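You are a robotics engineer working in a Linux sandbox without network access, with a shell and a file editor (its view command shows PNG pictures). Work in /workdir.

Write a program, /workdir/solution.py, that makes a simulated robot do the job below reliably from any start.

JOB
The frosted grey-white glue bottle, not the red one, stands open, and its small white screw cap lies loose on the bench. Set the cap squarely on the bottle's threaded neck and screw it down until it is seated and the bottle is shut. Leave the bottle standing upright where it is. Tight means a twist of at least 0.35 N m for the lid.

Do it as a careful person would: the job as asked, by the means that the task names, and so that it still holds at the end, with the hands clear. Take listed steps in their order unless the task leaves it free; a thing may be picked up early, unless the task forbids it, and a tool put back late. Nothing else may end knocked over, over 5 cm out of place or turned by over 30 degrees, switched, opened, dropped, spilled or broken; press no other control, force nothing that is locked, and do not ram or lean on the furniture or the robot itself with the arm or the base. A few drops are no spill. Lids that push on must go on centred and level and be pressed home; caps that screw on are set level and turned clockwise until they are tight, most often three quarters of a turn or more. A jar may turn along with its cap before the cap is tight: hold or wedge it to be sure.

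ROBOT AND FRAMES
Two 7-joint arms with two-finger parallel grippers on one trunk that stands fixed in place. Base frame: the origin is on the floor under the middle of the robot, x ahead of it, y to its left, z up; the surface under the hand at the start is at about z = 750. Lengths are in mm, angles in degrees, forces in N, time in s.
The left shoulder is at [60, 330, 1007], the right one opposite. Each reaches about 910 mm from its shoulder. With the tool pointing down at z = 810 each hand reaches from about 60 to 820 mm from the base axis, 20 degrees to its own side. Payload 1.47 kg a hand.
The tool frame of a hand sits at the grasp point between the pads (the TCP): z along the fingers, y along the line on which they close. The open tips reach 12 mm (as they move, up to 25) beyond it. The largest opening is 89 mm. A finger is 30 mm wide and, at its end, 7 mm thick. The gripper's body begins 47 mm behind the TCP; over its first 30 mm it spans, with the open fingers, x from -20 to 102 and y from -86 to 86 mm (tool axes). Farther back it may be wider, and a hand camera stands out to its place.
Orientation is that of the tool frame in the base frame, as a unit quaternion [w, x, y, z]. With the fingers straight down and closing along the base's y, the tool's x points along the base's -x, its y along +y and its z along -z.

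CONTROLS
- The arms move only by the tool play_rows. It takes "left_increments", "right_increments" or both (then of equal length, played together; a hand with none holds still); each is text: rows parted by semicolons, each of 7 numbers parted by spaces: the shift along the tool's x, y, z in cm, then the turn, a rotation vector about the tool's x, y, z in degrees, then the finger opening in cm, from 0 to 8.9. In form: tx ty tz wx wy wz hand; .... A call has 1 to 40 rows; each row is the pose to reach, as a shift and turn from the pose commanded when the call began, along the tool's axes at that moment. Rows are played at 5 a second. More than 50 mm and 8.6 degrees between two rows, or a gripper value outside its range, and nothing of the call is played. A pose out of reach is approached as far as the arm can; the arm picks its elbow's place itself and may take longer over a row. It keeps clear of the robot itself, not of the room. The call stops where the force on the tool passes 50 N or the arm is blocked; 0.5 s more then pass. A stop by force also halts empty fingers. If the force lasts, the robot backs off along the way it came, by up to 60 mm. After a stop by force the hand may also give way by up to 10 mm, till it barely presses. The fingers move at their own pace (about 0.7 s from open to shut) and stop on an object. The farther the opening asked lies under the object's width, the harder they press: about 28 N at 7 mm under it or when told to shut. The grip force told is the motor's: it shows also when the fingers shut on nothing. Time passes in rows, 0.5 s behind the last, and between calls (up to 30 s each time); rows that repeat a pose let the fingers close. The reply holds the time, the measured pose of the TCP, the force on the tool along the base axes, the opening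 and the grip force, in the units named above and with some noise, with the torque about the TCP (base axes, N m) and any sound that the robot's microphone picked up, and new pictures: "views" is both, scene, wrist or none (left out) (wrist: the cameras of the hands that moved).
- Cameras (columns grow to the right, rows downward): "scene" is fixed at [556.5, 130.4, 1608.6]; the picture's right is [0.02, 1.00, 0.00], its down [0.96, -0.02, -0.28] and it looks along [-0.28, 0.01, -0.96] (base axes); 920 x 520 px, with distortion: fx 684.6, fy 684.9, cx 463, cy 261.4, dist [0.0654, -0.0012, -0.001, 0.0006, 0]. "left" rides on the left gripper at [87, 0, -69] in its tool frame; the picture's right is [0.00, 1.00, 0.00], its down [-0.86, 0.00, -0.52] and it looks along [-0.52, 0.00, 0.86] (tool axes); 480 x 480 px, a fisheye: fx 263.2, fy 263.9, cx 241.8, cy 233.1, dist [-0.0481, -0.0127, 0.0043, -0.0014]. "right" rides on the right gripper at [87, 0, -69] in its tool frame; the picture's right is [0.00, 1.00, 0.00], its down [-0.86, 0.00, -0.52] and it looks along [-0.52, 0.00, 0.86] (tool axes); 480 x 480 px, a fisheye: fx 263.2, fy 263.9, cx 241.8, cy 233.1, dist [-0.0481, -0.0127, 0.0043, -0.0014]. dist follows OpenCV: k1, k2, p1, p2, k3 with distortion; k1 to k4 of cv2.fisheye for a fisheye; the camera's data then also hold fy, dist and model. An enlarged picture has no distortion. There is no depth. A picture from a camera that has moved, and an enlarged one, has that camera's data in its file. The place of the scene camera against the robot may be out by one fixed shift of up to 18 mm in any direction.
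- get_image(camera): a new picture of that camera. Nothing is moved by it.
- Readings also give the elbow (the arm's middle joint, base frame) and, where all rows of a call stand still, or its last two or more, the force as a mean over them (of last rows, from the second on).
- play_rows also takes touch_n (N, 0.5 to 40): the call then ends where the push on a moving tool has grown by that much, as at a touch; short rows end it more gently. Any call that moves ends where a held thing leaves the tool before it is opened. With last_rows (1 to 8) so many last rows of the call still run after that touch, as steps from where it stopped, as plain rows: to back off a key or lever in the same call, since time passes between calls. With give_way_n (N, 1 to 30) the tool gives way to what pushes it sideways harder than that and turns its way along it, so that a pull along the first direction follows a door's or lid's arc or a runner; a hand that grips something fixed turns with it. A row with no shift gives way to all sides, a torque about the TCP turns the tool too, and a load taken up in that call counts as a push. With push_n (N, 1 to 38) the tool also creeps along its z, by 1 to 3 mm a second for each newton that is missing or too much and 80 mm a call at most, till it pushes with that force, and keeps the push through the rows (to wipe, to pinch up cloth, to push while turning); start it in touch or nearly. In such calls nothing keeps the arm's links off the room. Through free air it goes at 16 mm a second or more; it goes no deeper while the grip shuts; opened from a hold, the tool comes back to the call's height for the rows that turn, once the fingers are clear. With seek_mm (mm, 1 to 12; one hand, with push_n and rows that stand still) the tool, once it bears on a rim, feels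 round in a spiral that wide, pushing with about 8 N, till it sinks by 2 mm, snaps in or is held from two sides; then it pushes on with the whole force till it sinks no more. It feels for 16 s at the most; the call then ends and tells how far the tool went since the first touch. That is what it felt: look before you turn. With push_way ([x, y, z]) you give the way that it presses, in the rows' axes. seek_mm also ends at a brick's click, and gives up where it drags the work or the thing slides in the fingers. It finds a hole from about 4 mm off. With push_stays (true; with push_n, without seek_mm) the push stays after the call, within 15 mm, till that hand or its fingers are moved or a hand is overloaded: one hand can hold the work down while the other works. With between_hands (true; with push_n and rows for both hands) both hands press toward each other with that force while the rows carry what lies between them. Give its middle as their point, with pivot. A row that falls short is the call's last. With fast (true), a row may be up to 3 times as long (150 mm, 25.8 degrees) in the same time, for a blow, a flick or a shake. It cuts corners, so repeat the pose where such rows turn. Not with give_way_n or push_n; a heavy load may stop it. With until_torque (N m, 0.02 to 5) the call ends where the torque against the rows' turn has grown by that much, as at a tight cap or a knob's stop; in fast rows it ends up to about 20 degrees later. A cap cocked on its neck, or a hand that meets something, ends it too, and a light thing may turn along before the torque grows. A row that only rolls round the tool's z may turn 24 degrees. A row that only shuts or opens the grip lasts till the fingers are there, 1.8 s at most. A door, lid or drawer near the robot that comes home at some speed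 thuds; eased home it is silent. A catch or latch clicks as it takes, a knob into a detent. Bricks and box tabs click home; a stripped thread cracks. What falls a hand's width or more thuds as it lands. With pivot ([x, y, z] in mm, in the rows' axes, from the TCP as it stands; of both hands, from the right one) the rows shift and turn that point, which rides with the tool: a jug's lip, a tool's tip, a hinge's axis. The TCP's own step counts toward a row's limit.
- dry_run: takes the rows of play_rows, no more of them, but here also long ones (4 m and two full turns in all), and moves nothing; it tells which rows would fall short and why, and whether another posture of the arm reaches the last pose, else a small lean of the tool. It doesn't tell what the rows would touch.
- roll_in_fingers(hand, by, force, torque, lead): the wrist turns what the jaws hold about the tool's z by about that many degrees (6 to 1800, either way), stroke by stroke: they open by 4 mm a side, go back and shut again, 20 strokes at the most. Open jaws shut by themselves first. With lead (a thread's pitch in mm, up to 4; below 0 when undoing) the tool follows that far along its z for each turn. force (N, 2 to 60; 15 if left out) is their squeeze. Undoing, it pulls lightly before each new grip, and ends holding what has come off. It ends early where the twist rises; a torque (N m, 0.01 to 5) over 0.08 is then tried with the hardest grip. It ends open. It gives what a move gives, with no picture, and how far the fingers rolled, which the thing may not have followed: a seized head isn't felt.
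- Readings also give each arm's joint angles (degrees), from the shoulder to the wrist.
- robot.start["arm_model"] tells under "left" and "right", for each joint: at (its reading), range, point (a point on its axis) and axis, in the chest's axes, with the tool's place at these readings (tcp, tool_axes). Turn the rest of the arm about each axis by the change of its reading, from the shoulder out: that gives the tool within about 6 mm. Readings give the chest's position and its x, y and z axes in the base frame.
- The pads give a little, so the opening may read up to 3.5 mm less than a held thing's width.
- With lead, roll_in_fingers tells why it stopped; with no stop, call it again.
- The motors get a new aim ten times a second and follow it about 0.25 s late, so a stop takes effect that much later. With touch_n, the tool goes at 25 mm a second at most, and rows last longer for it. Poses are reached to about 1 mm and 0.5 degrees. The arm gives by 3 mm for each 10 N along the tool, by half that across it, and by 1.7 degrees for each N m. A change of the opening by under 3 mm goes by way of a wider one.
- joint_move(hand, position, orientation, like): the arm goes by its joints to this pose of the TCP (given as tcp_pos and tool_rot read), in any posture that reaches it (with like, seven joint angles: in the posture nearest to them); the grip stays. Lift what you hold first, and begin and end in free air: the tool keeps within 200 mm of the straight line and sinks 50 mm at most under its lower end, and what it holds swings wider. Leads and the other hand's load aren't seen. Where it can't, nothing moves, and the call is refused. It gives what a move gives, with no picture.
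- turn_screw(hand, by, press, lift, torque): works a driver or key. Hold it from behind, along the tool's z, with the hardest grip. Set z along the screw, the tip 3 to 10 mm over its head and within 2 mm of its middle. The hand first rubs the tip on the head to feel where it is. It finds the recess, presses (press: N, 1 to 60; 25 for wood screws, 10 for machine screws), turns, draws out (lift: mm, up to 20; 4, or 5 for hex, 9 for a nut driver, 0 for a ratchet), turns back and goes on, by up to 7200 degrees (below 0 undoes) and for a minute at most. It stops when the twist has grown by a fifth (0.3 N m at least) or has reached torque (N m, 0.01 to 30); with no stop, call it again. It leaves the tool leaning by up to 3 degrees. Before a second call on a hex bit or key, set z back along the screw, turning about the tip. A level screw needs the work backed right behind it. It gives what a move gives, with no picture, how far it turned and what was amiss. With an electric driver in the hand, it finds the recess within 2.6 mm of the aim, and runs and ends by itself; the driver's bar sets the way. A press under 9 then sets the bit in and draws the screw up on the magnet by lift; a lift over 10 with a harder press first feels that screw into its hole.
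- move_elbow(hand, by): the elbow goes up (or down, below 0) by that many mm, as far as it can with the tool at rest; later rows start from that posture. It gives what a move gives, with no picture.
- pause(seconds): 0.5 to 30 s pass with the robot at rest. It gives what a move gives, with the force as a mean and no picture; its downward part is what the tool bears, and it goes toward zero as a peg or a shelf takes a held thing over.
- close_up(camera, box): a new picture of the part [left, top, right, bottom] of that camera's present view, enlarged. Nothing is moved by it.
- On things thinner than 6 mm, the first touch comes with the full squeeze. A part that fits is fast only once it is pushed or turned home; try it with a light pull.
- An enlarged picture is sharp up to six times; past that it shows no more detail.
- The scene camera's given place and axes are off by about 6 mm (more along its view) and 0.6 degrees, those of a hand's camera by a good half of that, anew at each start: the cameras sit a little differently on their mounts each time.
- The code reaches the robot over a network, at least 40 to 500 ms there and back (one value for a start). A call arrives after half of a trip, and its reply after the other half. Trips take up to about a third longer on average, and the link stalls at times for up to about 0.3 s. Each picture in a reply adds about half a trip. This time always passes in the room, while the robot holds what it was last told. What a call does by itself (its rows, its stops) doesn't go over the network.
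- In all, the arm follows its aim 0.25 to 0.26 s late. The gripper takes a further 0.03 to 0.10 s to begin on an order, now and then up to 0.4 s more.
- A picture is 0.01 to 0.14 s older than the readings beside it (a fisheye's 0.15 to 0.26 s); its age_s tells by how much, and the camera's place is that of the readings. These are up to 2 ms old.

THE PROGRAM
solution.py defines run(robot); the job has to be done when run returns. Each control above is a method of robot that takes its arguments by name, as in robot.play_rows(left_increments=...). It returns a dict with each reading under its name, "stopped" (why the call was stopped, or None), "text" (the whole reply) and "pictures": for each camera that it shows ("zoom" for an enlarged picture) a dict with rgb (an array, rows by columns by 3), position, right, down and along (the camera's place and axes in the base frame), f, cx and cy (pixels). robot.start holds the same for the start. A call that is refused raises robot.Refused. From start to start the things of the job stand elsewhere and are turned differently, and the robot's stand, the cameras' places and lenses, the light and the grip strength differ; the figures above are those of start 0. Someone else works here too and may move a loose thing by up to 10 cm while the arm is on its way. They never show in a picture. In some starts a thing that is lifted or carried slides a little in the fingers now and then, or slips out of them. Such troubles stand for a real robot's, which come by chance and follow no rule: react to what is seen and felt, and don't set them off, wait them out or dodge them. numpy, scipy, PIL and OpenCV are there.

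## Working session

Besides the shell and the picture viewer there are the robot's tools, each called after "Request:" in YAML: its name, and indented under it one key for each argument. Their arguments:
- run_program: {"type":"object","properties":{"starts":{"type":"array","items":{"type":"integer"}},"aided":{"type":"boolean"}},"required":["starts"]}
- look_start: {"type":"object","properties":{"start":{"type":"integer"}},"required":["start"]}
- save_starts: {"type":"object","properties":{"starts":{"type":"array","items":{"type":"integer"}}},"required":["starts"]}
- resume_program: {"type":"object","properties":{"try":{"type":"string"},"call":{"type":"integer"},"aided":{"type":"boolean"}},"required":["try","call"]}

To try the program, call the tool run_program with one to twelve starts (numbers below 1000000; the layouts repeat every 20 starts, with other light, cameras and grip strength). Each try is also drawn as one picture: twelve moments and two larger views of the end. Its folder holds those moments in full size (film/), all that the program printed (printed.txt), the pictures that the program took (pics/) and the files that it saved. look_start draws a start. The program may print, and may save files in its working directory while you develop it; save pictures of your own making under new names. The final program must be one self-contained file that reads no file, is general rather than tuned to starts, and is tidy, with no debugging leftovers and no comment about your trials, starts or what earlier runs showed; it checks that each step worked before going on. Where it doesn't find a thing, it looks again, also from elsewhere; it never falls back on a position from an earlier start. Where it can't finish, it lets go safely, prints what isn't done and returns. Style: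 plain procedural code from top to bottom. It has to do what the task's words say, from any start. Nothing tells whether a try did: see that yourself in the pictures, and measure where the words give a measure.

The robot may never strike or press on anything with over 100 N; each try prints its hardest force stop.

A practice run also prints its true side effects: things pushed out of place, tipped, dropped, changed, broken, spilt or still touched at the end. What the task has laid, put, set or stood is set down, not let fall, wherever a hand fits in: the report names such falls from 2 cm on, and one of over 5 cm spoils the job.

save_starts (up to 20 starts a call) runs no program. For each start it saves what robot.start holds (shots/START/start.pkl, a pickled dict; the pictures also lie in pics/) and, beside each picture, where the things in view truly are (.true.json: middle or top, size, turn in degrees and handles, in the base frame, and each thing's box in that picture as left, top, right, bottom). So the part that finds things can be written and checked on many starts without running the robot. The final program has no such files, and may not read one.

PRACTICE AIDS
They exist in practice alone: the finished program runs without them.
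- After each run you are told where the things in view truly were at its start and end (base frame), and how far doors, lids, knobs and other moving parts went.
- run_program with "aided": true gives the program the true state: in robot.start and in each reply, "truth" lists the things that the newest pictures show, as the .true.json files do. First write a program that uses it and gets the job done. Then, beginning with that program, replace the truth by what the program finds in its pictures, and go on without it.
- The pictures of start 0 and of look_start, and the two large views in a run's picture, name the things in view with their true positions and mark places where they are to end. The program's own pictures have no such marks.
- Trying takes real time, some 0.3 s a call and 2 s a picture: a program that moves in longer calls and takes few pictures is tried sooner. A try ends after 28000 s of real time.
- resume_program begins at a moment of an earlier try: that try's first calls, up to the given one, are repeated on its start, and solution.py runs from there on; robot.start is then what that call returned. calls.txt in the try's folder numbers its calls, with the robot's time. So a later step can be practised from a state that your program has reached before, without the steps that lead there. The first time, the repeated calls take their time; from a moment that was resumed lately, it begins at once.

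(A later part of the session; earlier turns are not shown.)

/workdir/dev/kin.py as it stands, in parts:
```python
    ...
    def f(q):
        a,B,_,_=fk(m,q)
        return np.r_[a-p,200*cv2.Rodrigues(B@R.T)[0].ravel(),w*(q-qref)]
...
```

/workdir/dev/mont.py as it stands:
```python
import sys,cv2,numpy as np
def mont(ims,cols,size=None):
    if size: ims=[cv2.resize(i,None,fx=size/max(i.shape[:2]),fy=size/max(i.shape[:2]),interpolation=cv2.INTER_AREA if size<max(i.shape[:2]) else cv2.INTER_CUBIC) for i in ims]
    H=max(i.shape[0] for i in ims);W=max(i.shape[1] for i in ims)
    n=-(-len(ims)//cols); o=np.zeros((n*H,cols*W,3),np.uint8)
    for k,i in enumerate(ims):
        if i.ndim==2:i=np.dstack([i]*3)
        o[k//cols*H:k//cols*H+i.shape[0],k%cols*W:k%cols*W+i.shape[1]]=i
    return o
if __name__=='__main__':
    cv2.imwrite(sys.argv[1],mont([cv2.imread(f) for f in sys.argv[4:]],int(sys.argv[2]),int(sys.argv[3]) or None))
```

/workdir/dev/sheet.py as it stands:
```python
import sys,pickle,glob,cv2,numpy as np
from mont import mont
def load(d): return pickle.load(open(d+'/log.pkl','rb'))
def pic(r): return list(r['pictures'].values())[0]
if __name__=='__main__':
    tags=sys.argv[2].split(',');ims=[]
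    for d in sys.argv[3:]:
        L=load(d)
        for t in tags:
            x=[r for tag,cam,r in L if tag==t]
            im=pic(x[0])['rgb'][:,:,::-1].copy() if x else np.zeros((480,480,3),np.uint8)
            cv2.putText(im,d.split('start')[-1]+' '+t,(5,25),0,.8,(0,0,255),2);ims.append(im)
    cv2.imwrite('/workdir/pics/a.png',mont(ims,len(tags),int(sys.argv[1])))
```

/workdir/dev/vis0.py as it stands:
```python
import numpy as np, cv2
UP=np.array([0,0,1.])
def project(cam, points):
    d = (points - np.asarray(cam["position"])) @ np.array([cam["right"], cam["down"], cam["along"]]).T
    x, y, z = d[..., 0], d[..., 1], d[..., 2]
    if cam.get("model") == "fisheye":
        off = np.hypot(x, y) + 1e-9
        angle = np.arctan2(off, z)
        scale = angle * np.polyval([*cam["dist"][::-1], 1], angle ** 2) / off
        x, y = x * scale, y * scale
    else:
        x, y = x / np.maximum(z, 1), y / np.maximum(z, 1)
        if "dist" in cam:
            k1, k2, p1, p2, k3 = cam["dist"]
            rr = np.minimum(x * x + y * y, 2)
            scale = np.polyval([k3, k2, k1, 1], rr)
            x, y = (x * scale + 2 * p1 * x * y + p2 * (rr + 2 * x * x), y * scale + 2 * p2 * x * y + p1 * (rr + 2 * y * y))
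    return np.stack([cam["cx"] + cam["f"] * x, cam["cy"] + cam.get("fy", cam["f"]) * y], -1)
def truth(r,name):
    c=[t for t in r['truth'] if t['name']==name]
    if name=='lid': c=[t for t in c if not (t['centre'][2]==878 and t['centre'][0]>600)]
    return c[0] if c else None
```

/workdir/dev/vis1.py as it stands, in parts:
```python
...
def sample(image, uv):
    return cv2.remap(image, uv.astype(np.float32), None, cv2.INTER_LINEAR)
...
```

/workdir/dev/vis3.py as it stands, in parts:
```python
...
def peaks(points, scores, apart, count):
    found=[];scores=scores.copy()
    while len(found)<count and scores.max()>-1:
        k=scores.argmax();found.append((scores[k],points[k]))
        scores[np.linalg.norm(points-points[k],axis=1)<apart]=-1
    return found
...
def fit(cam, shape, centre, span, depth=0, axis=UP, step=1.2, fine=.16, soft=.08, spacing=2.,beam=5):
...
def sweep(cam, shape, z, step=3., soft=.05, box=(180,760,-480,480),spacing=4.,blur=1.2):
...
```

```bash
cd /workdir/dev; python3 - <<'E'
import json,glob
print({tuple(t['foot_top_z']) for f in glob.glob('../shots/*/pics/*.true.json') for t in json.load(open(f))['things'] if t['name']=='glue bottle'})
E
cat > mot.py <<'E'
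import cv2
import numpy as np
from scipy.spatial.transform import Rotation

UP = np.array([0.0, 0.0, 1.0])
SIDE = {"left": 1, "right": -1}
OTHER = {"left": "right", "right": "left"}
BENCH = 750
TRAVEL = 950
TIPS = 25


def require(condition, complaint):
    if not condition:
        raise RuntimeError(complaint)


def unit(v):
    return np.asarray(v, float) / (np.linalg.norm(v, axis=-1, keepdims=True) + 1e-9)


def toward(yaw):
    return np.array([np.cos(np.radians(yaw)), np.sin(np.radians(yaw)), 0.0])


def heading(v):
    return np.degrees(np.arctan2(v[1], v[0]))


def wrap(angle):
    return (angle + 180) % 360 - 180


def level(point, z):
    return np.array([point[0], point[1], z], float)


def apart(a, b):
    return np.hypot(a[0] - b[0], a[1] - b[1])


def attitude(yaw, lean=0):
    c, s = np.cos(np.radians(lean)), np.sin(np.radians(lean))
    x, z = c * toward(yaw) + s * UP, s * toward(yaw) - c * UP
    return np.column_stack([x, np.cross(z, x), z])


def shoulder(arm):
    return np.array([60.0, 330.0 * SIDE[arm], 1007.0])


def bearing(arm, point):
    return heading(point - shoulder(arm))


def pose(reading, arm):
    w, x, y, z = reading[arm + "_tool_rot"]
    return np.array(reading[arm + "_tcp_pos"], float), Rotation.from_quat([x, y, z, w]).as_matrix()


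def stance(rig, arm):
    place, axes = pose(rig["now"], arm)
    return place, heading(np.cross(UP, axes[:, 1])), np.degrees(np.arctan2(axes[2, 0], -axes[2, 2]))


def play(rig, arm, rows, **options):
    text = "; ".join(" ".join(f"{v:.3f}" for v in (*np.divide(row[:3], 10), *row[3:], rig["gap"][arm] / 10)) for row in rows)
    rig["now"] = rig["robot"].play_rows(**{arm + "_increments": text}, **options)
    return rig["now"]["stopped"]


def fingers(rig, arm, gap):
    rig["gap"][arm] = gap
    play(rig, arm, np.zeros((2, 6)))
    return rig["now"][arm + "_finger_gap"]


def glide(rig, arm, target, yaw, lean=0, pace=40, **options):
    place, old_yaw, old_lean = stance(rig, arm)
    ends = np.array([[*p, bearing(arm, p) + wrap(a - bearing(arm, p)), b] for p, a, b in ((place, old_yaw, old_lean), (target, yaw, lean))])
    change = ends[1] - ends[0]
    count = int(2 + 1.5 * max(np.linalg.norm(change[:3]) / pace, np.linalg.norm(change[3:]) / 8))
    if count > 38:
        half = ends.mean(0)
        return glide(rig, arm, half[:3], *half[3:], pace, **options) or glide(rig, arm, target, yaw, lean, pace, **options)
    axes = pose(rig["now"], arm)[1]
    share = np.minimum(np.arange(1, count + 3) / count, 1)[:, None]
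    path = ends[0] + change * share ** 2 * (3 - 2 * share)
    rows = [[*(p[:3] - place) @ axes, *Rotation.from_matrix(axes.T @ attitude(*p[3:])).as_rotvec(degrees=True)] for p in path]
    return play(rig, arm, rows, **options)


def move(rig, arm, target, yaw, lean=0, within=3.0):
    for _ in range(3):
        stopped = glide(rig, arm, target, yaw, lean)
        require(not stopped, stopped)
        miss = np.linalg.norm(pose(rig["now"], arm)[0] - target)
        if miss < within:
            break
    require(miss < 3, f"the {arm} hand does not reach its place")


def swing(rig, arm, target, yaw, lean, joints):
    x, y, z, w = Rotation.from_matrix(attitude(yaw, lean)).as_quat()
    rig["now"] = rig["robot"].joint_move(hand=arm, position=[float(v) for v in target], orientation=[float(v) for v in (w, x, y, z)], like=[float(v) for v in joints])
    require(not rig["now"]["stopped"], rig["now"]["stopped"])


def look(rig, arm, point, radius):
    start = rig["robot"].start
    (old_place, old_axes), (place, axes) = pose(start, arm), pose(rig["now"], arm)
    cam = start["pictures"][arm]
    point = old_place + old_axes @ axes.T @ (point - place)
    half = np.clip(cam["f"] * radius / np.linalg.norm(point - cam["position"]), 40, 160)
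    middle = np.clip(project(cam, point), half, len(cam["rgb"]) - half)
    return rig["robot"].close_up(camera=arm, box=[int(v) for v in (*(middle - half), *(middle + half))])["pictures"]["zoom"]
E
cat > f1.py <<'E'
import pickle
LOG=[]
def run(robot):
    get,cu=robot.get_image,robot.close_up
    rig=dict(robot=type('R',(),{})(),now=robot.start,gap={'left':89,'right':89})
    R=rig['robot'];R.start=robot.start;R.play_rows=robot.play_rows;R.joint_move=robot.joint_move
    tag=['']
    def wrapf(f):
        def g(**k):
            r=f(**k);LOG.append((tag[0],k['camera'],r));return r
        return g
    R.get_image,R.close_up=wrapf(get),wrapf(cu)
    try: job(robot,rig,tag)
    finally: pickle.dump(LOG,open('log.pkl','wb'))
def job(robot,rig,tag):
    R=rig['robot']
    def lookout(n):
        for arm in sorted(SIDE,key=lambda a:abs(pose(rig['now'],a)[0][1])):
            swing(rig,arm,[420,230*SIDE[arm],1060],0,0,[15,-10,0,120,0,70,15])
        tag[0]=f'wide{n}'
        t=None
        for cam in('scene','left','right'): t=truth(R.get_image(camera=cam),'lid') or t
        c=np.array(t['centre']);tag[0]=f'far{n}'
        for arm in SIDE: look(rig,arm,c,45)
        print(n,t['centre'],t['yaw'],t['tilt'],end=' ')
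        return c,t
    b=np.array(truth(robot.start,'glue bottle')['centre'])
    C='left' if b[1]>0 else 'right'
    opening=-UP
    for n in range(5):
        c,t=lookout(n)
        swing(rig,OTHER[C],[300,360*SIDE[OTHER[C]],1080],-150*SIDE[OTHER[C]],0,[28,-51,-20,135,-15,94,-136])
        fingers(rig,C,45)
        side=45<t['tilt']<135
        for turn in(90,-90) if not side else (90,0,-90):
            move(rig,C,level(c,TRAVEL),bearing(C,c)+turn);tag[0]=f'top{n}';look(rig,C,c,45)
        if n==4:break
        if not side: opening=UP if t['tilt']>90 else -UP
        if side:
            y=min((t['yaw']+k*90 for k in range(4)),key=lambda a:abs(wrap(a-heading(opening))));print('dev',round(wrap(y-heading(opening))),end=' ')
            yaw=heading(-opening)
        else: yaw=heading(c-b)
        lean=-30;h=14 if side else 8
        s,co=np.sin(np.radians(lean)),np.cos(np.radians(lean))
        cx=0 if side else -12*s
        cz=TIPS-(h-1.5-15*abs(s)-cx*s)/co
        A=attitude(yaw,lean);p=c-A@[cx,0,cz]
        move(rig,C,level(p,TRAVEL),yaw,lean);move(rig,C,p+30*UP,yaw,lean,.5)
        st=glide(rig,C,p,yaw,lean,touch_n=4);print('pick',round(wrap(yaw-bearing(C,c))),np.round(pose(rig['now'],C)[0]-p,1),bool(st),fingers(rig,C,0),rig['now'][C+'_ft_force'],end=' ')
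        move(rig,C,level(p,900),yaw,lean)
        inhand=A.T@opening
        yaw2=heading(c-b)+180+(70 if n%2 else -70);yaw2=bearing(C,c)+(0,-50,50,-80)[n]*SIDE[C]
        lean2=55 if not side else 50
        A=attitude(yaw2,lean2);spot=np.array([430,-30*SIDE[C],BENCH+14]);p=spot-A@[cx,0,cz]
        if apart(spot,b)<200: spot[1]=b[1]-220*SIDE[C];p=spot-A@[cx,0,cz]
        move(rig,C,level(p,900),yaw2,lean2);move(rig,C,p+25*UP,yaw2,lean2)
        if n==0: print({k:v for k,v in robot.dry_run(**{C+'_increments':'0 0 -5 0 0 0 0; 0 0 90 0 0 0 0'}).items() if not k.startswith(('left','right','chest','truth'))})
        st=glide(rig,C,p-15*UP,yaw2,lean2,pace=3,touch_n=3);print('put',np.round(pose(rig['now'],C)[0][2]-p[2],1),bool(st),rig['now'][C+'_joint angles'],rig['now'][C+'_ft_force'])
        opening=A@inhand
        q=pose(rig['now'],C)[0];move(rig,C,q+1*UP,yaw2,lean2)
        fingers(rig,C,45);move(rig,C,q+40*UP,yaw2,lean2);move(rig,C,level(q,TRAVEL+30),yaw2,lean2)
E
cat vis0.py mot.py f1.py > ../solution.py
```

```text
{(750.0, 873.0)}
```

Request:
run_program:
  starts: [8,17]
  aided: true

```text
start 8: the program crashed; ended at 244 s after 104 calls; force stops 0; side effects: none; picture: runs/010_start8/film.png
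truly, at the start (base frame, mm): glue bottle middle [475.0, 172.0, 811.0], turned -53.0 degrees; lid middle [470.0, -70.0, 758.0], turned 90.0 degrees; frosted plastic cup middle [659.0, 383.0, 793.0], turned 90.0 degrees; lid middle [700.0, 150.0, 878.0], turned 46.0 degrees; bag of spare wheels middle [642.0, 282.0, 754.0]; masking tape middle [595.0, 520.0, 762.0], turned 90.0 degrees; glue-stained reject hull middle [743.0, -34.0, 767.0], turned 152.0 degrees; domed cream lid middle [716.0, 291.0, 779.0], turned 90.0 degrees; glue remover bottle middle [700.0, 150.0, 816.0], turned 46.0 degrees; hand cream pot middle [716.0, 291.0, 759.0], turned 90.0 degrees; hair tie middle [717.0, 294.0, 752.0]; tank hull middle [760.0, 5.0, 759.0], turned 151.0 degrees
truly, at the end (base frame, mm): glue bottle middle [476.0, 172.0, 811.0], turned -53.0 degrees; lid middle [388.0, 21.0, 758.0], turned 50.0 degrees; lid middle [700.0, 150.0, 878.0], turned 46.0 degrees; glue remover bottle middle [700.0, 150.0, 816.0], turned 46.0 degrees; glue-stained reject hull middle [743.0, -34.0, 767.0], turned 152.0 degrees; tank hull middle [760.0, 5.0, 759.0], turned 151.0 degrees; drying fan vanes middle [483.0, -693.0, 1015.0], turned to 0.0 degrees (shut 0.0, open 180.0); bag of spare wheels middle [642.0, 282.0, 754.0]; domed cream lid middle [716.0, 291.0, 779.0], turned 90.0 degrees; drying fan middle [446.0, -712.0, 949.0], turned 117.0 degrees; hand cream pot middle [716.0, 291.0, 759.0], turned 90.0 degrees; dial middle [610.0, -510.0, 798.0], turned to 0.0 degrees (shut 0.0, open 355.0); hair tie middle [717.0, 294.0, 752.0]
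truly, parts that move: dial turns from 0 (shut) to 355 (open) degrees: 0 at the start, 0 to 0 on the way, 0 at the end; drying fan vanes turns from 0 (shut) to 180 (open) degrees: 0 at the start, 0 to 0 on the way, 0 at the end
0 [470.0, -70.0, 758.0] 90.0 0 pick -47 [-0.1  0.2  0.4] False 27.2 [-0.6, 0.4, -0.3] {'stopped': None, 'text': 'left hand would fall short: row 2 (row 2: joint 2 at its end (1 is at the shoulder); short by 537.0 mm and 0.0 degrees; no clear posture reaches the last pose from here)', 'pictures': {}}
put 4.5 True [-49.8, -67.4, 110.3, 144.9, 161.5, 46.7, -100.3] [0.8, 0.4, 1.7]
1 [411.0, -8.0, 758.0] -59.0 180 pick -66 [-0.   1.1  0.2] False 26.8 [0.9, -0.2, 0.1] put 4.8 True [-3.4, 28.8, 31.8, 130.5, 86.5, 36.4, -149.9] [-0.6, 1.2, 0.5]
2 [425.0, -55.0, 758.0] -61.0 180 pick -56 [-0.3 -0.8 -0.1] False 27.3 [0.5, 0.0, 0.9] put 4.6 True [32.3, 28.0, 30.9, 131.7, -101.8, 60.5, 148.1] [-1.1, -0.1, -0.5]
3 [426.0, -32.0, 764.0] 93.0 90 dev 0 pick 48 [0.6 1.2 0.5] False 27.7 [-0.2, 0.1, 0.6] Traceback (most recent call last):
  File "<frozen runpy>", line 203, in _run_module_as_main
  File "<frozen runpy>", line 88, in _run_code
  File "solution.py", line 151, in run
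    try: job(robot,rig,tag)
         ~~~^^^^^^^^^^^^^^^
  File "solution.py", line 194, in job
    move(rig,C,level(p,900),yaw2,lean2);move(rig,C,p+25*UP,yaw2,lean2)
    ~~~~^^^^^^^^^^^^^^^^^^^^^^^^^^^^^^^
  File "solution.py", line 118, in move
    require(not stopped, stopped)
    ~~~~~~~^^^^^^^^^^^^^^^^^^^^^^
  File "solution.py", line 37, in require
    raise RuntimeError(complaint)
RuntimeError: stopped in row 20 (left hand): the held thing left the tool; the commanded pose is now the measured one

start 17: the program ran to its end; ended at 266 s after 122 calls; force stops 0; side effects: none; picture: runs/010_start17/film.png
truly, at the start (base frame, mm): glue bottle middle [472.0, 330.0, 811.0], turned 20.0 degrees; lid middle [520.0, -20.0, 758.0], turned 90.0 degrees; lid middle [750.0, 200.0, 878.0], turned 46.0 degrees; glue-stained reject hull middle [793.0, 16.0, 767.0], turned 152.0 degrees; glue remover bottle middle [750.0, 200.0, 816.0], turned 46.0 degrees; masking tape middle [645.0, 570.0, 762.0], turned 90.0 degrees; frosted plastic cup middle [709.0, 433.0, 793.0], turned 90.0 degrees; tank hull middle [810.0, 55.0, 759.0], turned 151.0 degrees
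truly, at the end (base frame, mm): glue bottle middle [472.0, 330.0, 811.0], turned 20.0 degrees; lid middle [446.0, -10.0, 758.0], turned 97.0 degrees; drying fan vanes middle [533.0, -643.0, 1015.0], turned to 0.0 degrees (shut 0.0, open 180.0); lid middle [750.0, 200.0, 878.0], turned 46.0 degrees; glue-stained reject hull middle [793.0, 16.0, 767.0], turned 152.0 degrees; glue remover bottle middle [750.0, 200.0, 816.0], turned 46.0 degrees; tank hull middle [810.0, 55.0, 759.0], turned 151.0 degrees; drying fan middle [496.0, -662.0, 949.0], turned 117.0 degrees
truly, parts that move: dial turns from 0 (shut) to 355 (open) degrees: 0 at the start, 0 to 0 on the way, 0 at the end; drying fan vanes turns from 0 (shut) to 180 (open) degrees: 0 at the start, 0 to 0 on the way, 0 at the end
0 [520.0, -20.0, 758.0] 90.0 0 pick -45 [-0.1 -0.2 -0.5] False 27.5 [-0.7, 0.6, -0.1] {'stopped': None, 'text': 'left hand would fall short: row 2 (row 2: the arm is stretched; short by 537.0 mm and 0.0 degrees; no clear posture reaches the last pose from here)', 'pictures': {}}
put 4.8 True [4.0, 56.5, 50.0, 146.3, 22.7, -73.7, -40.7] [0.2, -0.3, 0.1]
1 [413.0, -7.0, 758.0] -67.0 180 pick -56 [-0.2  1.   0.9] False 27.3 [-0.2, -0.6, 0.0] put 4.6 True [-0.5, 28.0, 28.7, 130.3, 87.1, 37.6, -149.3] [-0.6, -1.0, -0.1]
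2 [421.0, -23.0, 764.0] 178.0 90 dev 2 pick -49 [ 0.6 -0.3 -1.2] False 27.7 [0.4, -0.3, -0.3] put 1.2 True [35.2, 25.7, 24.9, 129.9, -95.9, 52.7, 143.5] [0.5, -0.8, 0.4]
3 [429.0, -30.0, 758.0] -157.0 0 pick -53 [-0.4  0.7 -0.7] False 27.7 [-0.2, 0.7, 0.4] put 4.5 True [-14.5, 46.0, 41.7, 112.1, 32.9, 50.2, -128.8] [0.2, -0.2, 0.4]
4 [446.0, -10.0, 758.0] 97.0 180
```

```bash
cd /workdir/dev; python3 - <<'E'
from sheet import *
ims=[]
for d,ns in (('010_start17',(0,1,2)),('010_start8',(2,3))):
    L=load('../runs/'+d)
    for n in ns:
        row=[pic(r)['rgb'][:,:,::-1] for t,c,r in L if t in(f'far{n}',f'top{n}')]
        ims+=(row+[row[0]*0])[:5]
cv2.imwrite('../pics/a.png',mont(ims,5,300))
E
```

```text
(no output)
```

View /workdir/pics/a.png

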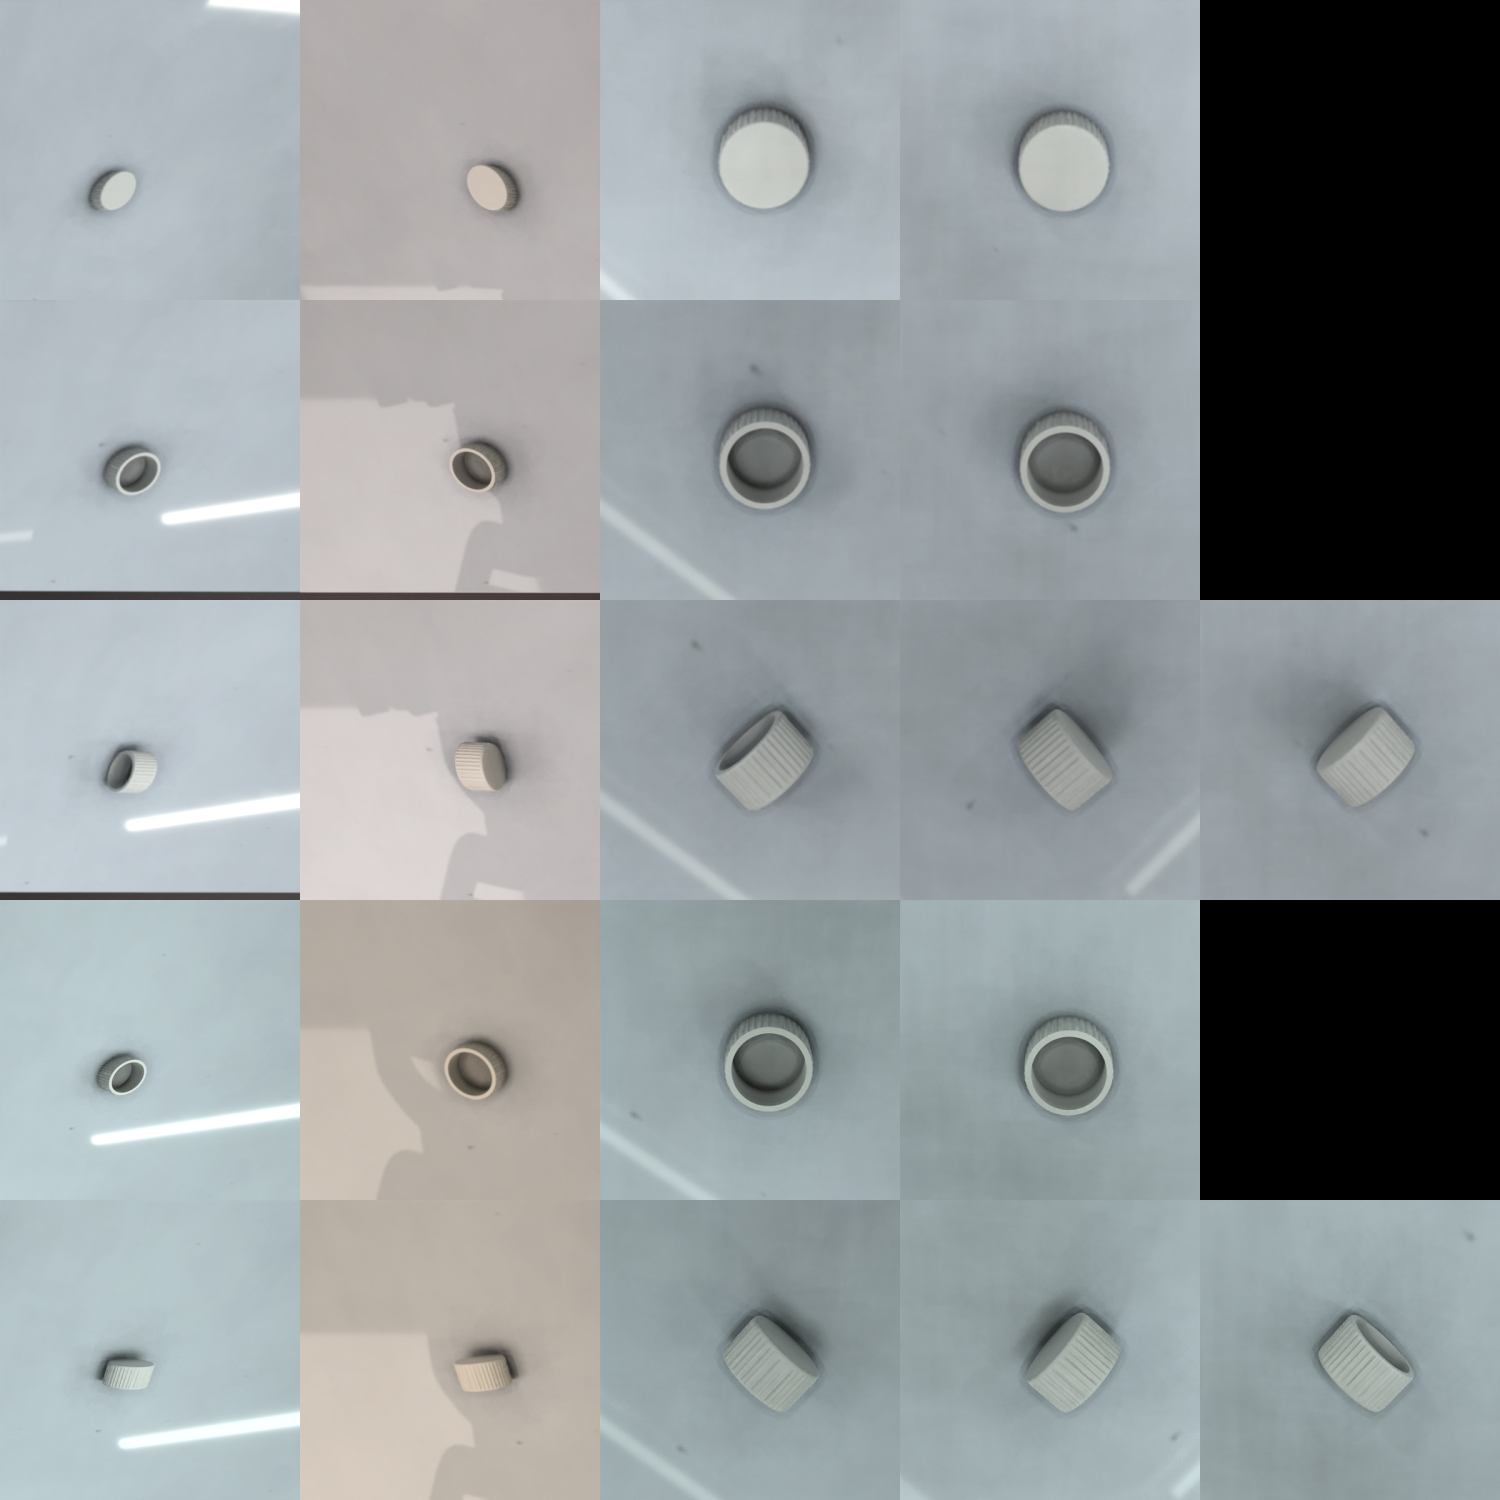

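```bash
cd /workdir/dev; cat > cls.py <<'E'
from vis3 import *
from sheet import *
import time
def toward(a): return np.array([np.cos(np.radians(a)),np.sin(np.radians(a)),0])
for sign in (1,0):
  CAP=[(sign,[(14,-8),(14,8)])];BORE=[(-1,[(11.4,8)])]
  for d in ('010_start17','010_start8'):
    for t,c,r in load('../runs/'+d):
        if t[:3] not in('far','top') or t[3] in('014' if '17' in d else '012') and sign==0: continue
        T=truth(r,'lid');cam=pic(r);c0=np.array(T['centre']);t0=time.time()
        p,s=fit(cam,CAP,c0*[1,1,0]+[3,-2,758],18,step=1.5,fine=.4,beam=2)
        def bore(p,ax): return fit(cam,BORE,p,1,axis=ax,step=.5,fine=.5,beam=1)[1]
        R=[fit(cam,CAP,c0*[1,1,0]+[3,-2,764],18,axis=toward(a),step=1.5,fine=.75,beam=1) for a in range(0,180,15)]
        k=np.argmax([x[1] for x in R]);R2=[fit(cam,CAP,R[k][0],1.5,axis=toward(a),step=.75,fine=.4,beam=1) for a in k*15+np.arange(-9,10,3)]
        j=np.argmax([x[1] for x in R2]);a=k*15-9+3*j;p2,s2=R2[j];ax=toward(a);ax*=np.sign(ax@(cam['position']-p2))
        print(d[-2:],t,c,T['yaw'],T['tilt'],f'flat {s:.2f} {np.round(p-c0,1)} bore {bore(p,UP):.2f} | side {s2:.2f} {a} {np.round(p2-c0,1)} bore {bore(p2,ax):.2f} facing {ax@unit(cam["position"]-p2):.2f} t {time.time()-t0:.1f}')
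for d in ('010_start17','010_start8'):
    for t,c,r in load('../runs/'+d):
        if t[:4]!='wide':continue
        T=truth(r,'lid')
        if T is None: continue
        P,S=sweep(pic(r),[(1,[(14,8)])],758);near=np.linalg.norm((P-T['centre'])[:,:2],axis=1)<25
        print(t,c[0],T['tilt'],f'{S[near].max():.2f} {S[~near].max():.2f}',end=' | ' if c!='right' else '\n')
E
python3 cls.py
```

```text
17 far0 left 90.0 0 flat 0.45 [ 2.6 -8.8  0. ] bore -0.11 | side 0.34 102 [  3.8 -12.1   6. ] bore -0.09 facing 0.58 t 0.8
17 far0 right 90.0 0 flat 0.46 [4.1 0.6 0. ] bore -0.03 | side 0.26 57 [ 5.6 -0.1  6. ] bore -0.20 facing 0.44 t 0.8
17 top0 left 90.0 0 flat 0.78 [ 3.8 -1.6  0. ] bore 0.02 | side 0.24 141 [ 4.1 -0.5  6. ] bore 0.01 facing 0.02 t 0.8
17 top0 left 90.0 0 flat 0.76 [-3.   1.8  0. ] bore 0.03 | side 0.19 132 [5.2 1.8 6. ] bore 0.14 facing 0.05 t 0.8
17 far1 left -67.0 180 flat 0.53 [ 1.1 -8.8  0. ] bore 0.80 | side 0.42 78 [  0.4 -11.4   6. ] bore 0.90 facing 0.58 t 0.7
17 far1 right -67.0 180 flat 0.42 [3.  1.8 0. ] bore 0.53 | side 0.30 120 [2.2 4.  6. ] bore 0.84 facing 0.55 t 0.9
17 top1 left -67.0 180 flat 0.86 [ 3.4 -2.   0. ] bore 0.81 | side 0.26 171 [9.8 6.2 6. ] bore 0.12 facing 0.15 t 0.9
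17 top1 left -67.0 180 flat 0.81 [-3.   2.5  0. ] bore 0.80 | side 0.23 126 [4.5 1.4 6. ] bore 0.19 facing 0.05 t 0.9
17 far2 left 178.0 90 flat 0.19 [ -0.4 -14.   -6. ] bore -0.15 | side 0.39 87 [ 1.1 -8.   0. ] bore 0.83 facing 0.58 t 0.9
17 far2 right 178.0 90 flat 0.18 [ 0.8  5.9 -6. ] bore 0.01 | side 0.39 87 [ 3.8 -1.2  0. ] bore 0.20 facing 0.47 t 0.9
17 top2 left 178.0 90 flat 0.18 [ 1.9 -8.4 -6. ] bore 0.07 | side 0.64 87 [ 3.4 -2.4  0. ] bore 0.64 facing 0.24 t 0.9
17 top2 left 178.0 90 flat 0.17 [-4.5  2.5 -6. ] bore 0.05 | side 0.66 87 [-2.2 -3.5  0. ] bore 0.06 facing 0.19 t 0.8
17 top2 left 178.0 90 flat 0.17 [-1.5  7.8 -6. ] bore 0.02 | side 0.72 87 [-3.4  1.8  0. ] bore 0.14 facing 0.25 t 0.9
17 far3 left -157.0 0 flat 0.43 [ 1.5 -9.5  0. ] bore -0.19 | side 0.34 75 [  0.  -13.6   6. ] bore -0.03 facing 0.61 t 0.9
17 far3 right -157.0 0 flat 0.42 [3.8 0.2 0. ] bore 0.01 | side 0.29 -6 [ 6.  -2.8  6. ] bore -0.19 facing 0.22 t 1.0
17 top3 left -157.0 0 flat 0.78 [ 4.1 -2.4  0. ] bore 0.01 | side 0.23 138 [ 4.5 -1.6  6. ] bore 0.01 facing 0.00 t 1.1
17 top3 left -157.0 0 flat 0.72 [-2.6  1.8  0. ] bore 0.02 | side 0.23 138 [-3.8  1.   6. ] bore 0.02 facing 0.00 t 1.1
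17 far4 left 97.0 180 flat 0.53 [ 2.2 -9.5  0. ] bore 0.84 | side 0.43 84 [  1.9 -12.1   6. ] bore 0.91 facing 0.57 t 0.9
17 far4 right 97.0 180 flat 0.52 [4.1 1.8 0. ] bore 0.26 | side 0.35 93 [4.5 2.9 6. ] bore 0.51 facing 0.52 t 0.8
17 top4 left 97.0 180 flat 0.89 [ 4.1 -2.4  0. ] bore 0.83 | side 0.24 153 [  6.4 -10.2   6. ] bore 0.10 facing 0.04 t 0.9
17 top4 left 97.0 180 flat 0.86 [-2.2  2.1  0. ] bore 0.83 | side 0.23 111 [-8.2 -5.8  6. ] bore 0.12 facing 0.14 t 0.8
t8 far0 left 90.0 0 flat 0.32 [-1.1 -9.1  0. ] bore -0.10 | side 0.40 81 [ -2.2 -14.8   6. ] bore 0.01 facing 0.65 t 0.9
t8 far0 right 90.0 0 flat 0.55 [-0.8  0.6  0. ] bore -0.00 | side 0.34 15 [-0.4 -2.   6. ] bore -0.01 facing 0.01 t 0.9
t8 top0 left 90.0 0 flat 0.56 [ 3. -5.  0.] bore 0.03 | side 0.20 153 [  5.6 -10.6   6. ] bore 0.11 facing 0.06 t 0.9
t8 top0 left 90.0 0 flat 0.51 [-3.   5.5  0. ] bore 0.00 | side 0.19 141 [-0.4  5.1  6. ] bore 0.02 facing 0.02 t 0.8
t8 far1 left -59.0 180 flat 0.51 [-1.9 -9.1  0. ] bore 0.22 | side 0.36 81 [ -1.1 -10.2   6. ] bore 0.44 facing 0.58 t 0.8
t8 far1 right -59.0 180 flat 0.45 [-1.9  0.6  0. ] bore 0.50 | side 0.31 108 [-2.2  2.9  6. ] bore 0.91 facing 0.56 t 0.8
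t8 top1 left -59.0 180 flat 0.62 [ 2.6 -5.4  0. ] bore 0.91 | side 0.26 150 [  4.5 -13.2   6. ] bore 0.03 facing 0.03 t 0.8
t8 top1 left -59.0 180 flat 0.51 [-3.   5.1  0. ] bore 0.93 | side 0.23 111 [2.2 2.5 6. ] bore -0.01 facing 0.14 t 0.7
t8 far2 left -61.0 180 flat 0.44 [-1.1 -8.4  0. ] bore 0.34 | side 0.47 75 [ -2.6 -12.9   6. ] bore 0.83 facing 0.64 t 0.8
t8 far2 right -61.0 180 flat 0.55 [-0.8  0.2  0. ] bore 0.99 | side 0.24 15 [3.  3.6 6. ] bore 0.02 facing 0.07 t 0.8
t8 top2 left -61.0 180 flat 0.60 [ 2.6 -4.6  0. ] bore 0.93 | side 0.24 96 [12.4  1.8  6. ] bore 0.05 facing 0.19 t 0.8
t8 top2 left -61.0 180 flat 0.53 [-2.6  5.9  0. ] bore 0.93 | side 0.21 126 [5.2 4.8 6. ] bore 0.12 facing 0.04 t 0.8
t8 far3 left 93.0 90 flat 0.23 [ -8.2 -12.5  -6. ] bore 0.00 | side 0.46 -3 [-0.8 -6.5  0. ] bore 0.12 facing 0.15 t 0.8
t8 far3 right 93.0 90 flat 0.23 [-6.   1.8 -6. ] bore -0.06 | side 0.47 3 [ 0. -2.  0.] bore 0.14 facing 0.17 t 0.7
t8 top3 left 93.0 90 flat 0.18 [-2.2 -8.4 -6. ] bore 0.09 | side 0.51 3 [ 3.4 -5.   0. ] bore 0.16 facing 0.23 t 0.8
t8 top3 left 93.0 90 flat 0.16 [-10.5   1.8  -6. ] bore 0.05 | side 0.49 3 [-4.1 -3.1  0. ] bore 0.19 facing 0.23 t 0.8
t8 top3 left 93.0 90 flat 0.11 [ 3.  7. -6.] bore 0.06 | side 0.38 3 [-3.   4.8  0. ] bore 0.71 facing 0.23 t 0.8
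17 far2 left 178.0 90 flat 0.47 [  0.  -10.6  -6. ] bore 0.14 | side 0.64 87 [ 1.5 -6.9  0. ] bore 0.52 facing 0.58 t 0.9
17 far2 right 178.0 90 flat 0.40 [ 0.8 -0.5 -6. ] bore -0.07 | side 0.61 90 [ 3.4 -2.   0. ] bore 0.28 facing 0.48 t 0.9
17 top2 left 178.0 90 flat 0.33 [ 3.4 -2.4 -6. ] bore 0.14 | side 0.56 90 [ 5.6 -2.4  0. ] bore 0.59 facing 0.23 t 1.0
17 top2 left 178.0 90 flat 0.32 [-2.6 -2.4 -6. ] bore 0.01 | side 0.59 87 [-2.2 -3.5  0. ] bore 0.06 facing 0.19 t 0.9
17 top2 left 178.0 90 flat 0.28 [-4.5  1.4 -6. ] bore 0.07 | side 0.63 87 [-3.4  1.8  0. ] bore 0.14 facing 0.25 t 0.9
17 far3 left -157.0 0 flat 0.74 [ 1.9 -6.9  0. ] bore -0.05 | side 0.46 72 [ 3.4 -2.4  6. ] bore 0.14 facing 0.60 t 0.9
17 far3 right -157.0 0 flat 0.68 [ 4.1 -1.6  0. ] bore 0.01 | side 0.39 99 [ 6.  -3.5  6. ] bore -0.25 facing 0.49 t 0.9
17 top3 left -157.0 0 flat 0.75 [ 4.5 -2.   0. ] bore 0.01 | side 0.29 60 [ 4.9 -1.6  6. ] bore -0.15 facing 0.30 t 0.7
17 top3 left -157.0 0 flat 0.76 [-3.   1.4  0. ] bore 0.01 | side 0.29 45 [-2.2  2.1  6. ] bore -0.04 facing 0.32 t 0.7
t8 far3 left 93.0 90 flat 0.37 [ 2.6 -2.4 -6. ] bore 0.15 | side 0.58 3 [-0.4 -6.1  0. ] bore 0.16 facing 0.21 t 0.6
t8 far3 right 93.0 90 flat 0.36 [ 1.9 -6.9 -6. ] bore 0.03 | side 0.55 3 [ 0.  -1.6  0. ] bore 0.17 facing 0.17 t 0.6
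t8 top3 left 93.0 90 flat 0.33 [ 3.4 -5.  -6. ] bore 0.03 | side 0.53 3 [ 3.8 -4.6  0. ] bore 0.25 facing 0.23 t 0.6
t8 top3 left 93.0 90 flat 0.34 [-3.8 -6.1 -6. ] bore 0.06 | side 0.56 3 [-3.8 -3.5  0. ] bore 0.36 facing 0.23 t 0.6
t8 top3 left 93.0 90 flat 0.29 [-1.9  4.4 -6. ] bore 0.17 | side 0.64 3 [-3.4  4.4  0. ] bore 0.75 facing 0.23 t 0.7
wide0 s 0 0.96 0.67 | wide0 l 0 0.90 0.71 | wide0 r 0 0.92 0.69
wide1 s 180 0.17 0.67 | wide1 l 180 0.18 0.81 | wide1 r 180 0.40 0.69
wide2 s 90 0.32 0.67 | wide2 l 90 0.61 0.75 | wide2 r 90 0.44 0.71
wide3 s 0 0.97 0.67 | wide3 l 0 0.91 0.81 | wide3 r 0 0.90 0.68
wide4 s 180 0.12 0.67 | wide4 l 180 0.16 0.71 | wide4 r 180 0.34 0.69
wide0 s 0 0.94 0.70 | wide0 l 0 0.89 0.68 | wide0 r 0 0.91 0.77
wide1 s 180 0.24 0.69 | wide1 l 180 0.16 0.82 | wide1 r 180 0.38 0.79
wide2 s 180 0.24 0.68 | wide2 l 180 0.11 0.74 | wide2 r 180 0.22 0.77
wide3 s 90 0.27 0.69 | wide3 l 90 0.39 0.76 | wide3 r 90 0.32 0.78
```

```bash
cd /workdir/dev; cat > blob.py <<'E'
from vis3 import *
from sheet import *
import glob
CELL=2.
GRID=np.stack(np.meshgrid(np.arange(140,760,CELL),np.arange(-560,560,CELL),758.,indexing='ij'),-1)[:,:,0]
def bench_map(cam):
    grey=sample(cam['rgb'].mean(2).astype(np.uint8),project(cam,GRID))
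    around=cv2.medianBlur(grey,45).astype(np.float32)+1
    lit=around>0.55*np.percentile(around,80)
    return np.where(lit,np.clip(1-grey/around,0,.3),.3).astype(np.float32)
def blobs(cam):
    D=bench_map(cam)
    r=CELL*np.hypot(*np.mgrid[-20:21,-20:21]);k=(r<20)/(r<20).sum()-1.5*((r>26)&(r<40))/((r>26)&(r<40)).sum()
    return cv2.filter2D(D,-1,k),D
ims=[]
for d in sorted(glob.glob('../runs/0[01][089]_*')):
    L=load(d);line=d[-9:]
    for tag in ['park','lost']+[f'wide{n}' for n in range(5)]:
        R=[(c,r) for t,c,r in L if t==tag];T=[truth(r,'lid') for c,r in R if truth(r,'lid')]
        if not T: continue
        for c,r in R:
            if c=='scene':continue
            S,D=blobs(pic(r));pk=peaks(GRID.reshape(-1,3),S.ravel(),30,12)
            rank=[i for i,(s,p) in enumerate(pk) if np.linalg.norm((p-T[0]['centre'])[:2])<20]
            line+=f" | {c[0]}{T[0]['tilt']} {rank[:1]} {pk[rank[0]][0] if rank else 0:.3f} {[s for i,(s,p) in enumerate(pk) if i not in rank][0]:.3f}"
            if tag in('wide0','wide2','wide3') and '17' in d: ims.append(np.uint8(D*800))
    print(line)
cv2.imwrite('../pics/a.png',mont(ims,2))
E
python3 blob.py
```

```text
08_start0 | l0 [5] 0.091 0.185 | r0 [] 0.000 0.144
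08_start1 | l0 [5] 0.104 0.196 | r0 [0] 0.134 0.121
8_start12 | l0 [1] 0.163 0.188 | r0 [2] 0.081 0.148
8_start17 | l0 [4] 0.096 0.117 | r0 [1] 0.149 0.164
08_start6 | l0 [] 0.000 0.187 | r0 [2] 0.091 0.106
08_start9 | l0 [2] 0.157 0.181 | r0 [1] 0.092 0.148
9_start10 | l0 [0] 0.117 0.112 | r0 [] 0.000 0.138
9_start11 | l0 [6] 0.105 0.169 | r0 [0] 0.139 0.112
9_start13 | l0 [2] 0.108 0.140 | r0 [1] 0.143 0.177
9_start19 | l0 [5] 0.114 0.180 | r0 [2] 0.120 0.177
09_start2 | l0 [] 0.000 0.203 | r0 [] 0.000 0.147
09_start3 | l0 [3] 0.134 0.179 | r0 [2] 0.113 0.167
09_start4 | l0 [6] 0.123 0.178 | r0 [1] 0.124 0.142 | l0 [7] 0.067 0.168
09_start5 | l0 [5] 0.119 0.164 | r0 [1] 0.130 0.198
09_start7 | l0 [5] 0.118 0.183 | r0 [1] 0.123 0.135
09_start8 | l0 [3] 0.113 0.189 | r0 [1] 0.133 0.135 | l180 [1] 0.191 0.206
0_start17 | l0 [2] 0.112 0.134 | r0 [2] 0.110 0.128 | l180 [0] 0.216 0.133 | r180 [0] 0.219 0.123 | l90 [0] 0.168 0.130 | r90 [0] 0.168 0.127 | l0 [2] 0.115 0.132 | r0 [2] 0.118 0.123 | l180 [0] 0.210 0.129 | r180 [0] 0.210 0.119
10_start8 | l0 [3] 0.131 0.193 | r0 [4] 0.096 0.173 | l180 [0] 0.212 0.191 | r180 [0] 0.212 0.170 | l180 [0] 0.210 0.195 | r180 [0] 0.207 0.173 | l90 [3] 0.136 0.191 | r90 [1] 0.128 0.171
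```

View /workdir/pics/a.png

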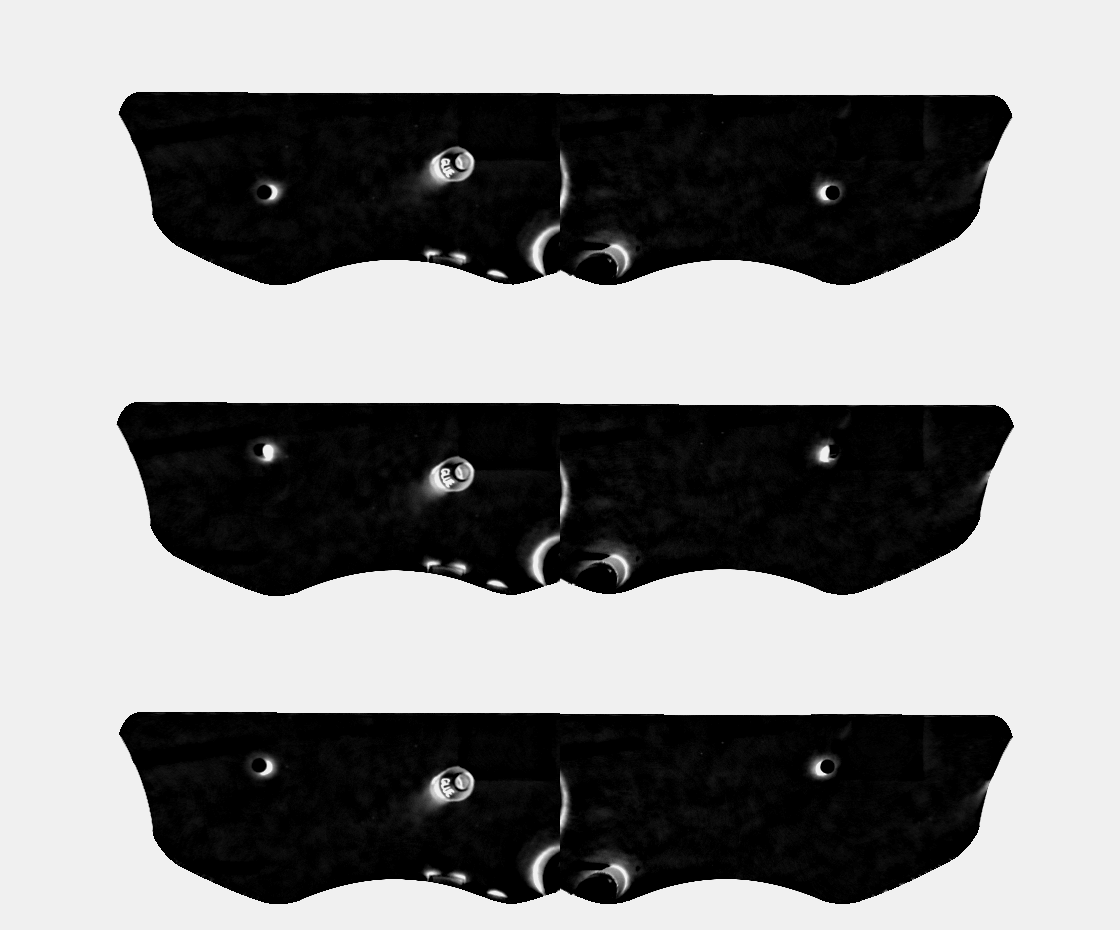

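```bash
cd /workdir/dev; python3 - <<'E'
from vis3 import *
from sheet import *
L=load('../runs/009_start2')
for t,c,r in L[:3]: print(t,c,[(x['name'],x['centre']) for x in r['truth'] if x['name']=='lid'])
import pickle
r=pickle.load(open('../shots/3/start.pkl','rb'));print(r.keys());print(r['text'][-600:])
E
grep -h -o "stopped in[^;]*" ../runs/*/printed.txt | sed 's/row [0-9]*/row N/' | sort | uniq -c
```

```text
park scene [('lid', [700.0, 150.0, 878.0]), ('lid', [470.0, -70.0, 758.0])]
park left [('lid', [470.0, -70.0, 758.0])]
park right [('lid', [700.0, 150.0, 878.0]), ('lid', [470.0, -70.0, 758.0])]
dict_keys(['stopped', 'text', 't', 'left_tcp_pos', 'left_tool_rot', 'left_ft_force', 'left_wrist_torque', 'left_finger_gap', 'left_finger_force', 'left_joint angles', 'left_elbow', 'right_tcp_pos', 'right_tool_rot', 'right_ft_force', 'right_wrist_torque', 'right_finger_gap', 'right_finger_force', 'right_joint angles', 'right_elbow', 'chest position', 'chest axes', 'pictures', 'arm_model'])
.3]
left_wrist_torque: [0.01, 0.0, 0.0]
left_finger_gap: 88.7
left_finger_force: 0.1
left_joint angles: [56.0, -22.6, -30.0, 123.2, -11.4, 76.8, -149.4]
left_elbow: [39.6, 399.6, 1294.4]
right_tcp_pos: [509.9, -274.4, 1008.7]
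right_tool_rot: [0.0, 0.0, 1.0, -0.001]
right_ft_force: [-0.3, -0.4, -0.1]
right_wrist_torque: [0.0, -0.02, -0.02]
right_finger_gap: 88.9
right_finger_force: 0.1
right_joint angles: [96.0, -29.6, -75.0, 113.5, -29.4, 76.7, -149.5]
right_elbow: [125.4, -458.1, 1270.4]
chest position: [0.0, -0.1, 1007.0]
chest axes: [[1.0, 0.0004, 0.0], [-0.0004, 1.0, 0.0], [0.0, 0.0, 1.0]]
      3 stopped in row N (left hand)': 'it sank and bears again, or is held from two sides
      3 stopped in row N (left hand)': 'the torque grew by the amount asked
      3 stopped in row N (left hand): it sank and bears again, or is held from two sides
      6 stopped in row N (left hand): the force on the tool changed by as much as was asked
      5 stopped in row N (left hand): the held thing left the tool
      1 stopped in row N (left hand): the torque grew by the amount  
      3 stopped in row N (left hand): the torque grew by the amount asked
      3 stopped in row N (right hand)': 'the torque grew by the amount asked
      2 stopped in row N (right hand): the force on the tool changed by as much as was asked
      3 stopped in row N (right hand): the torque grew by the amount asked
```

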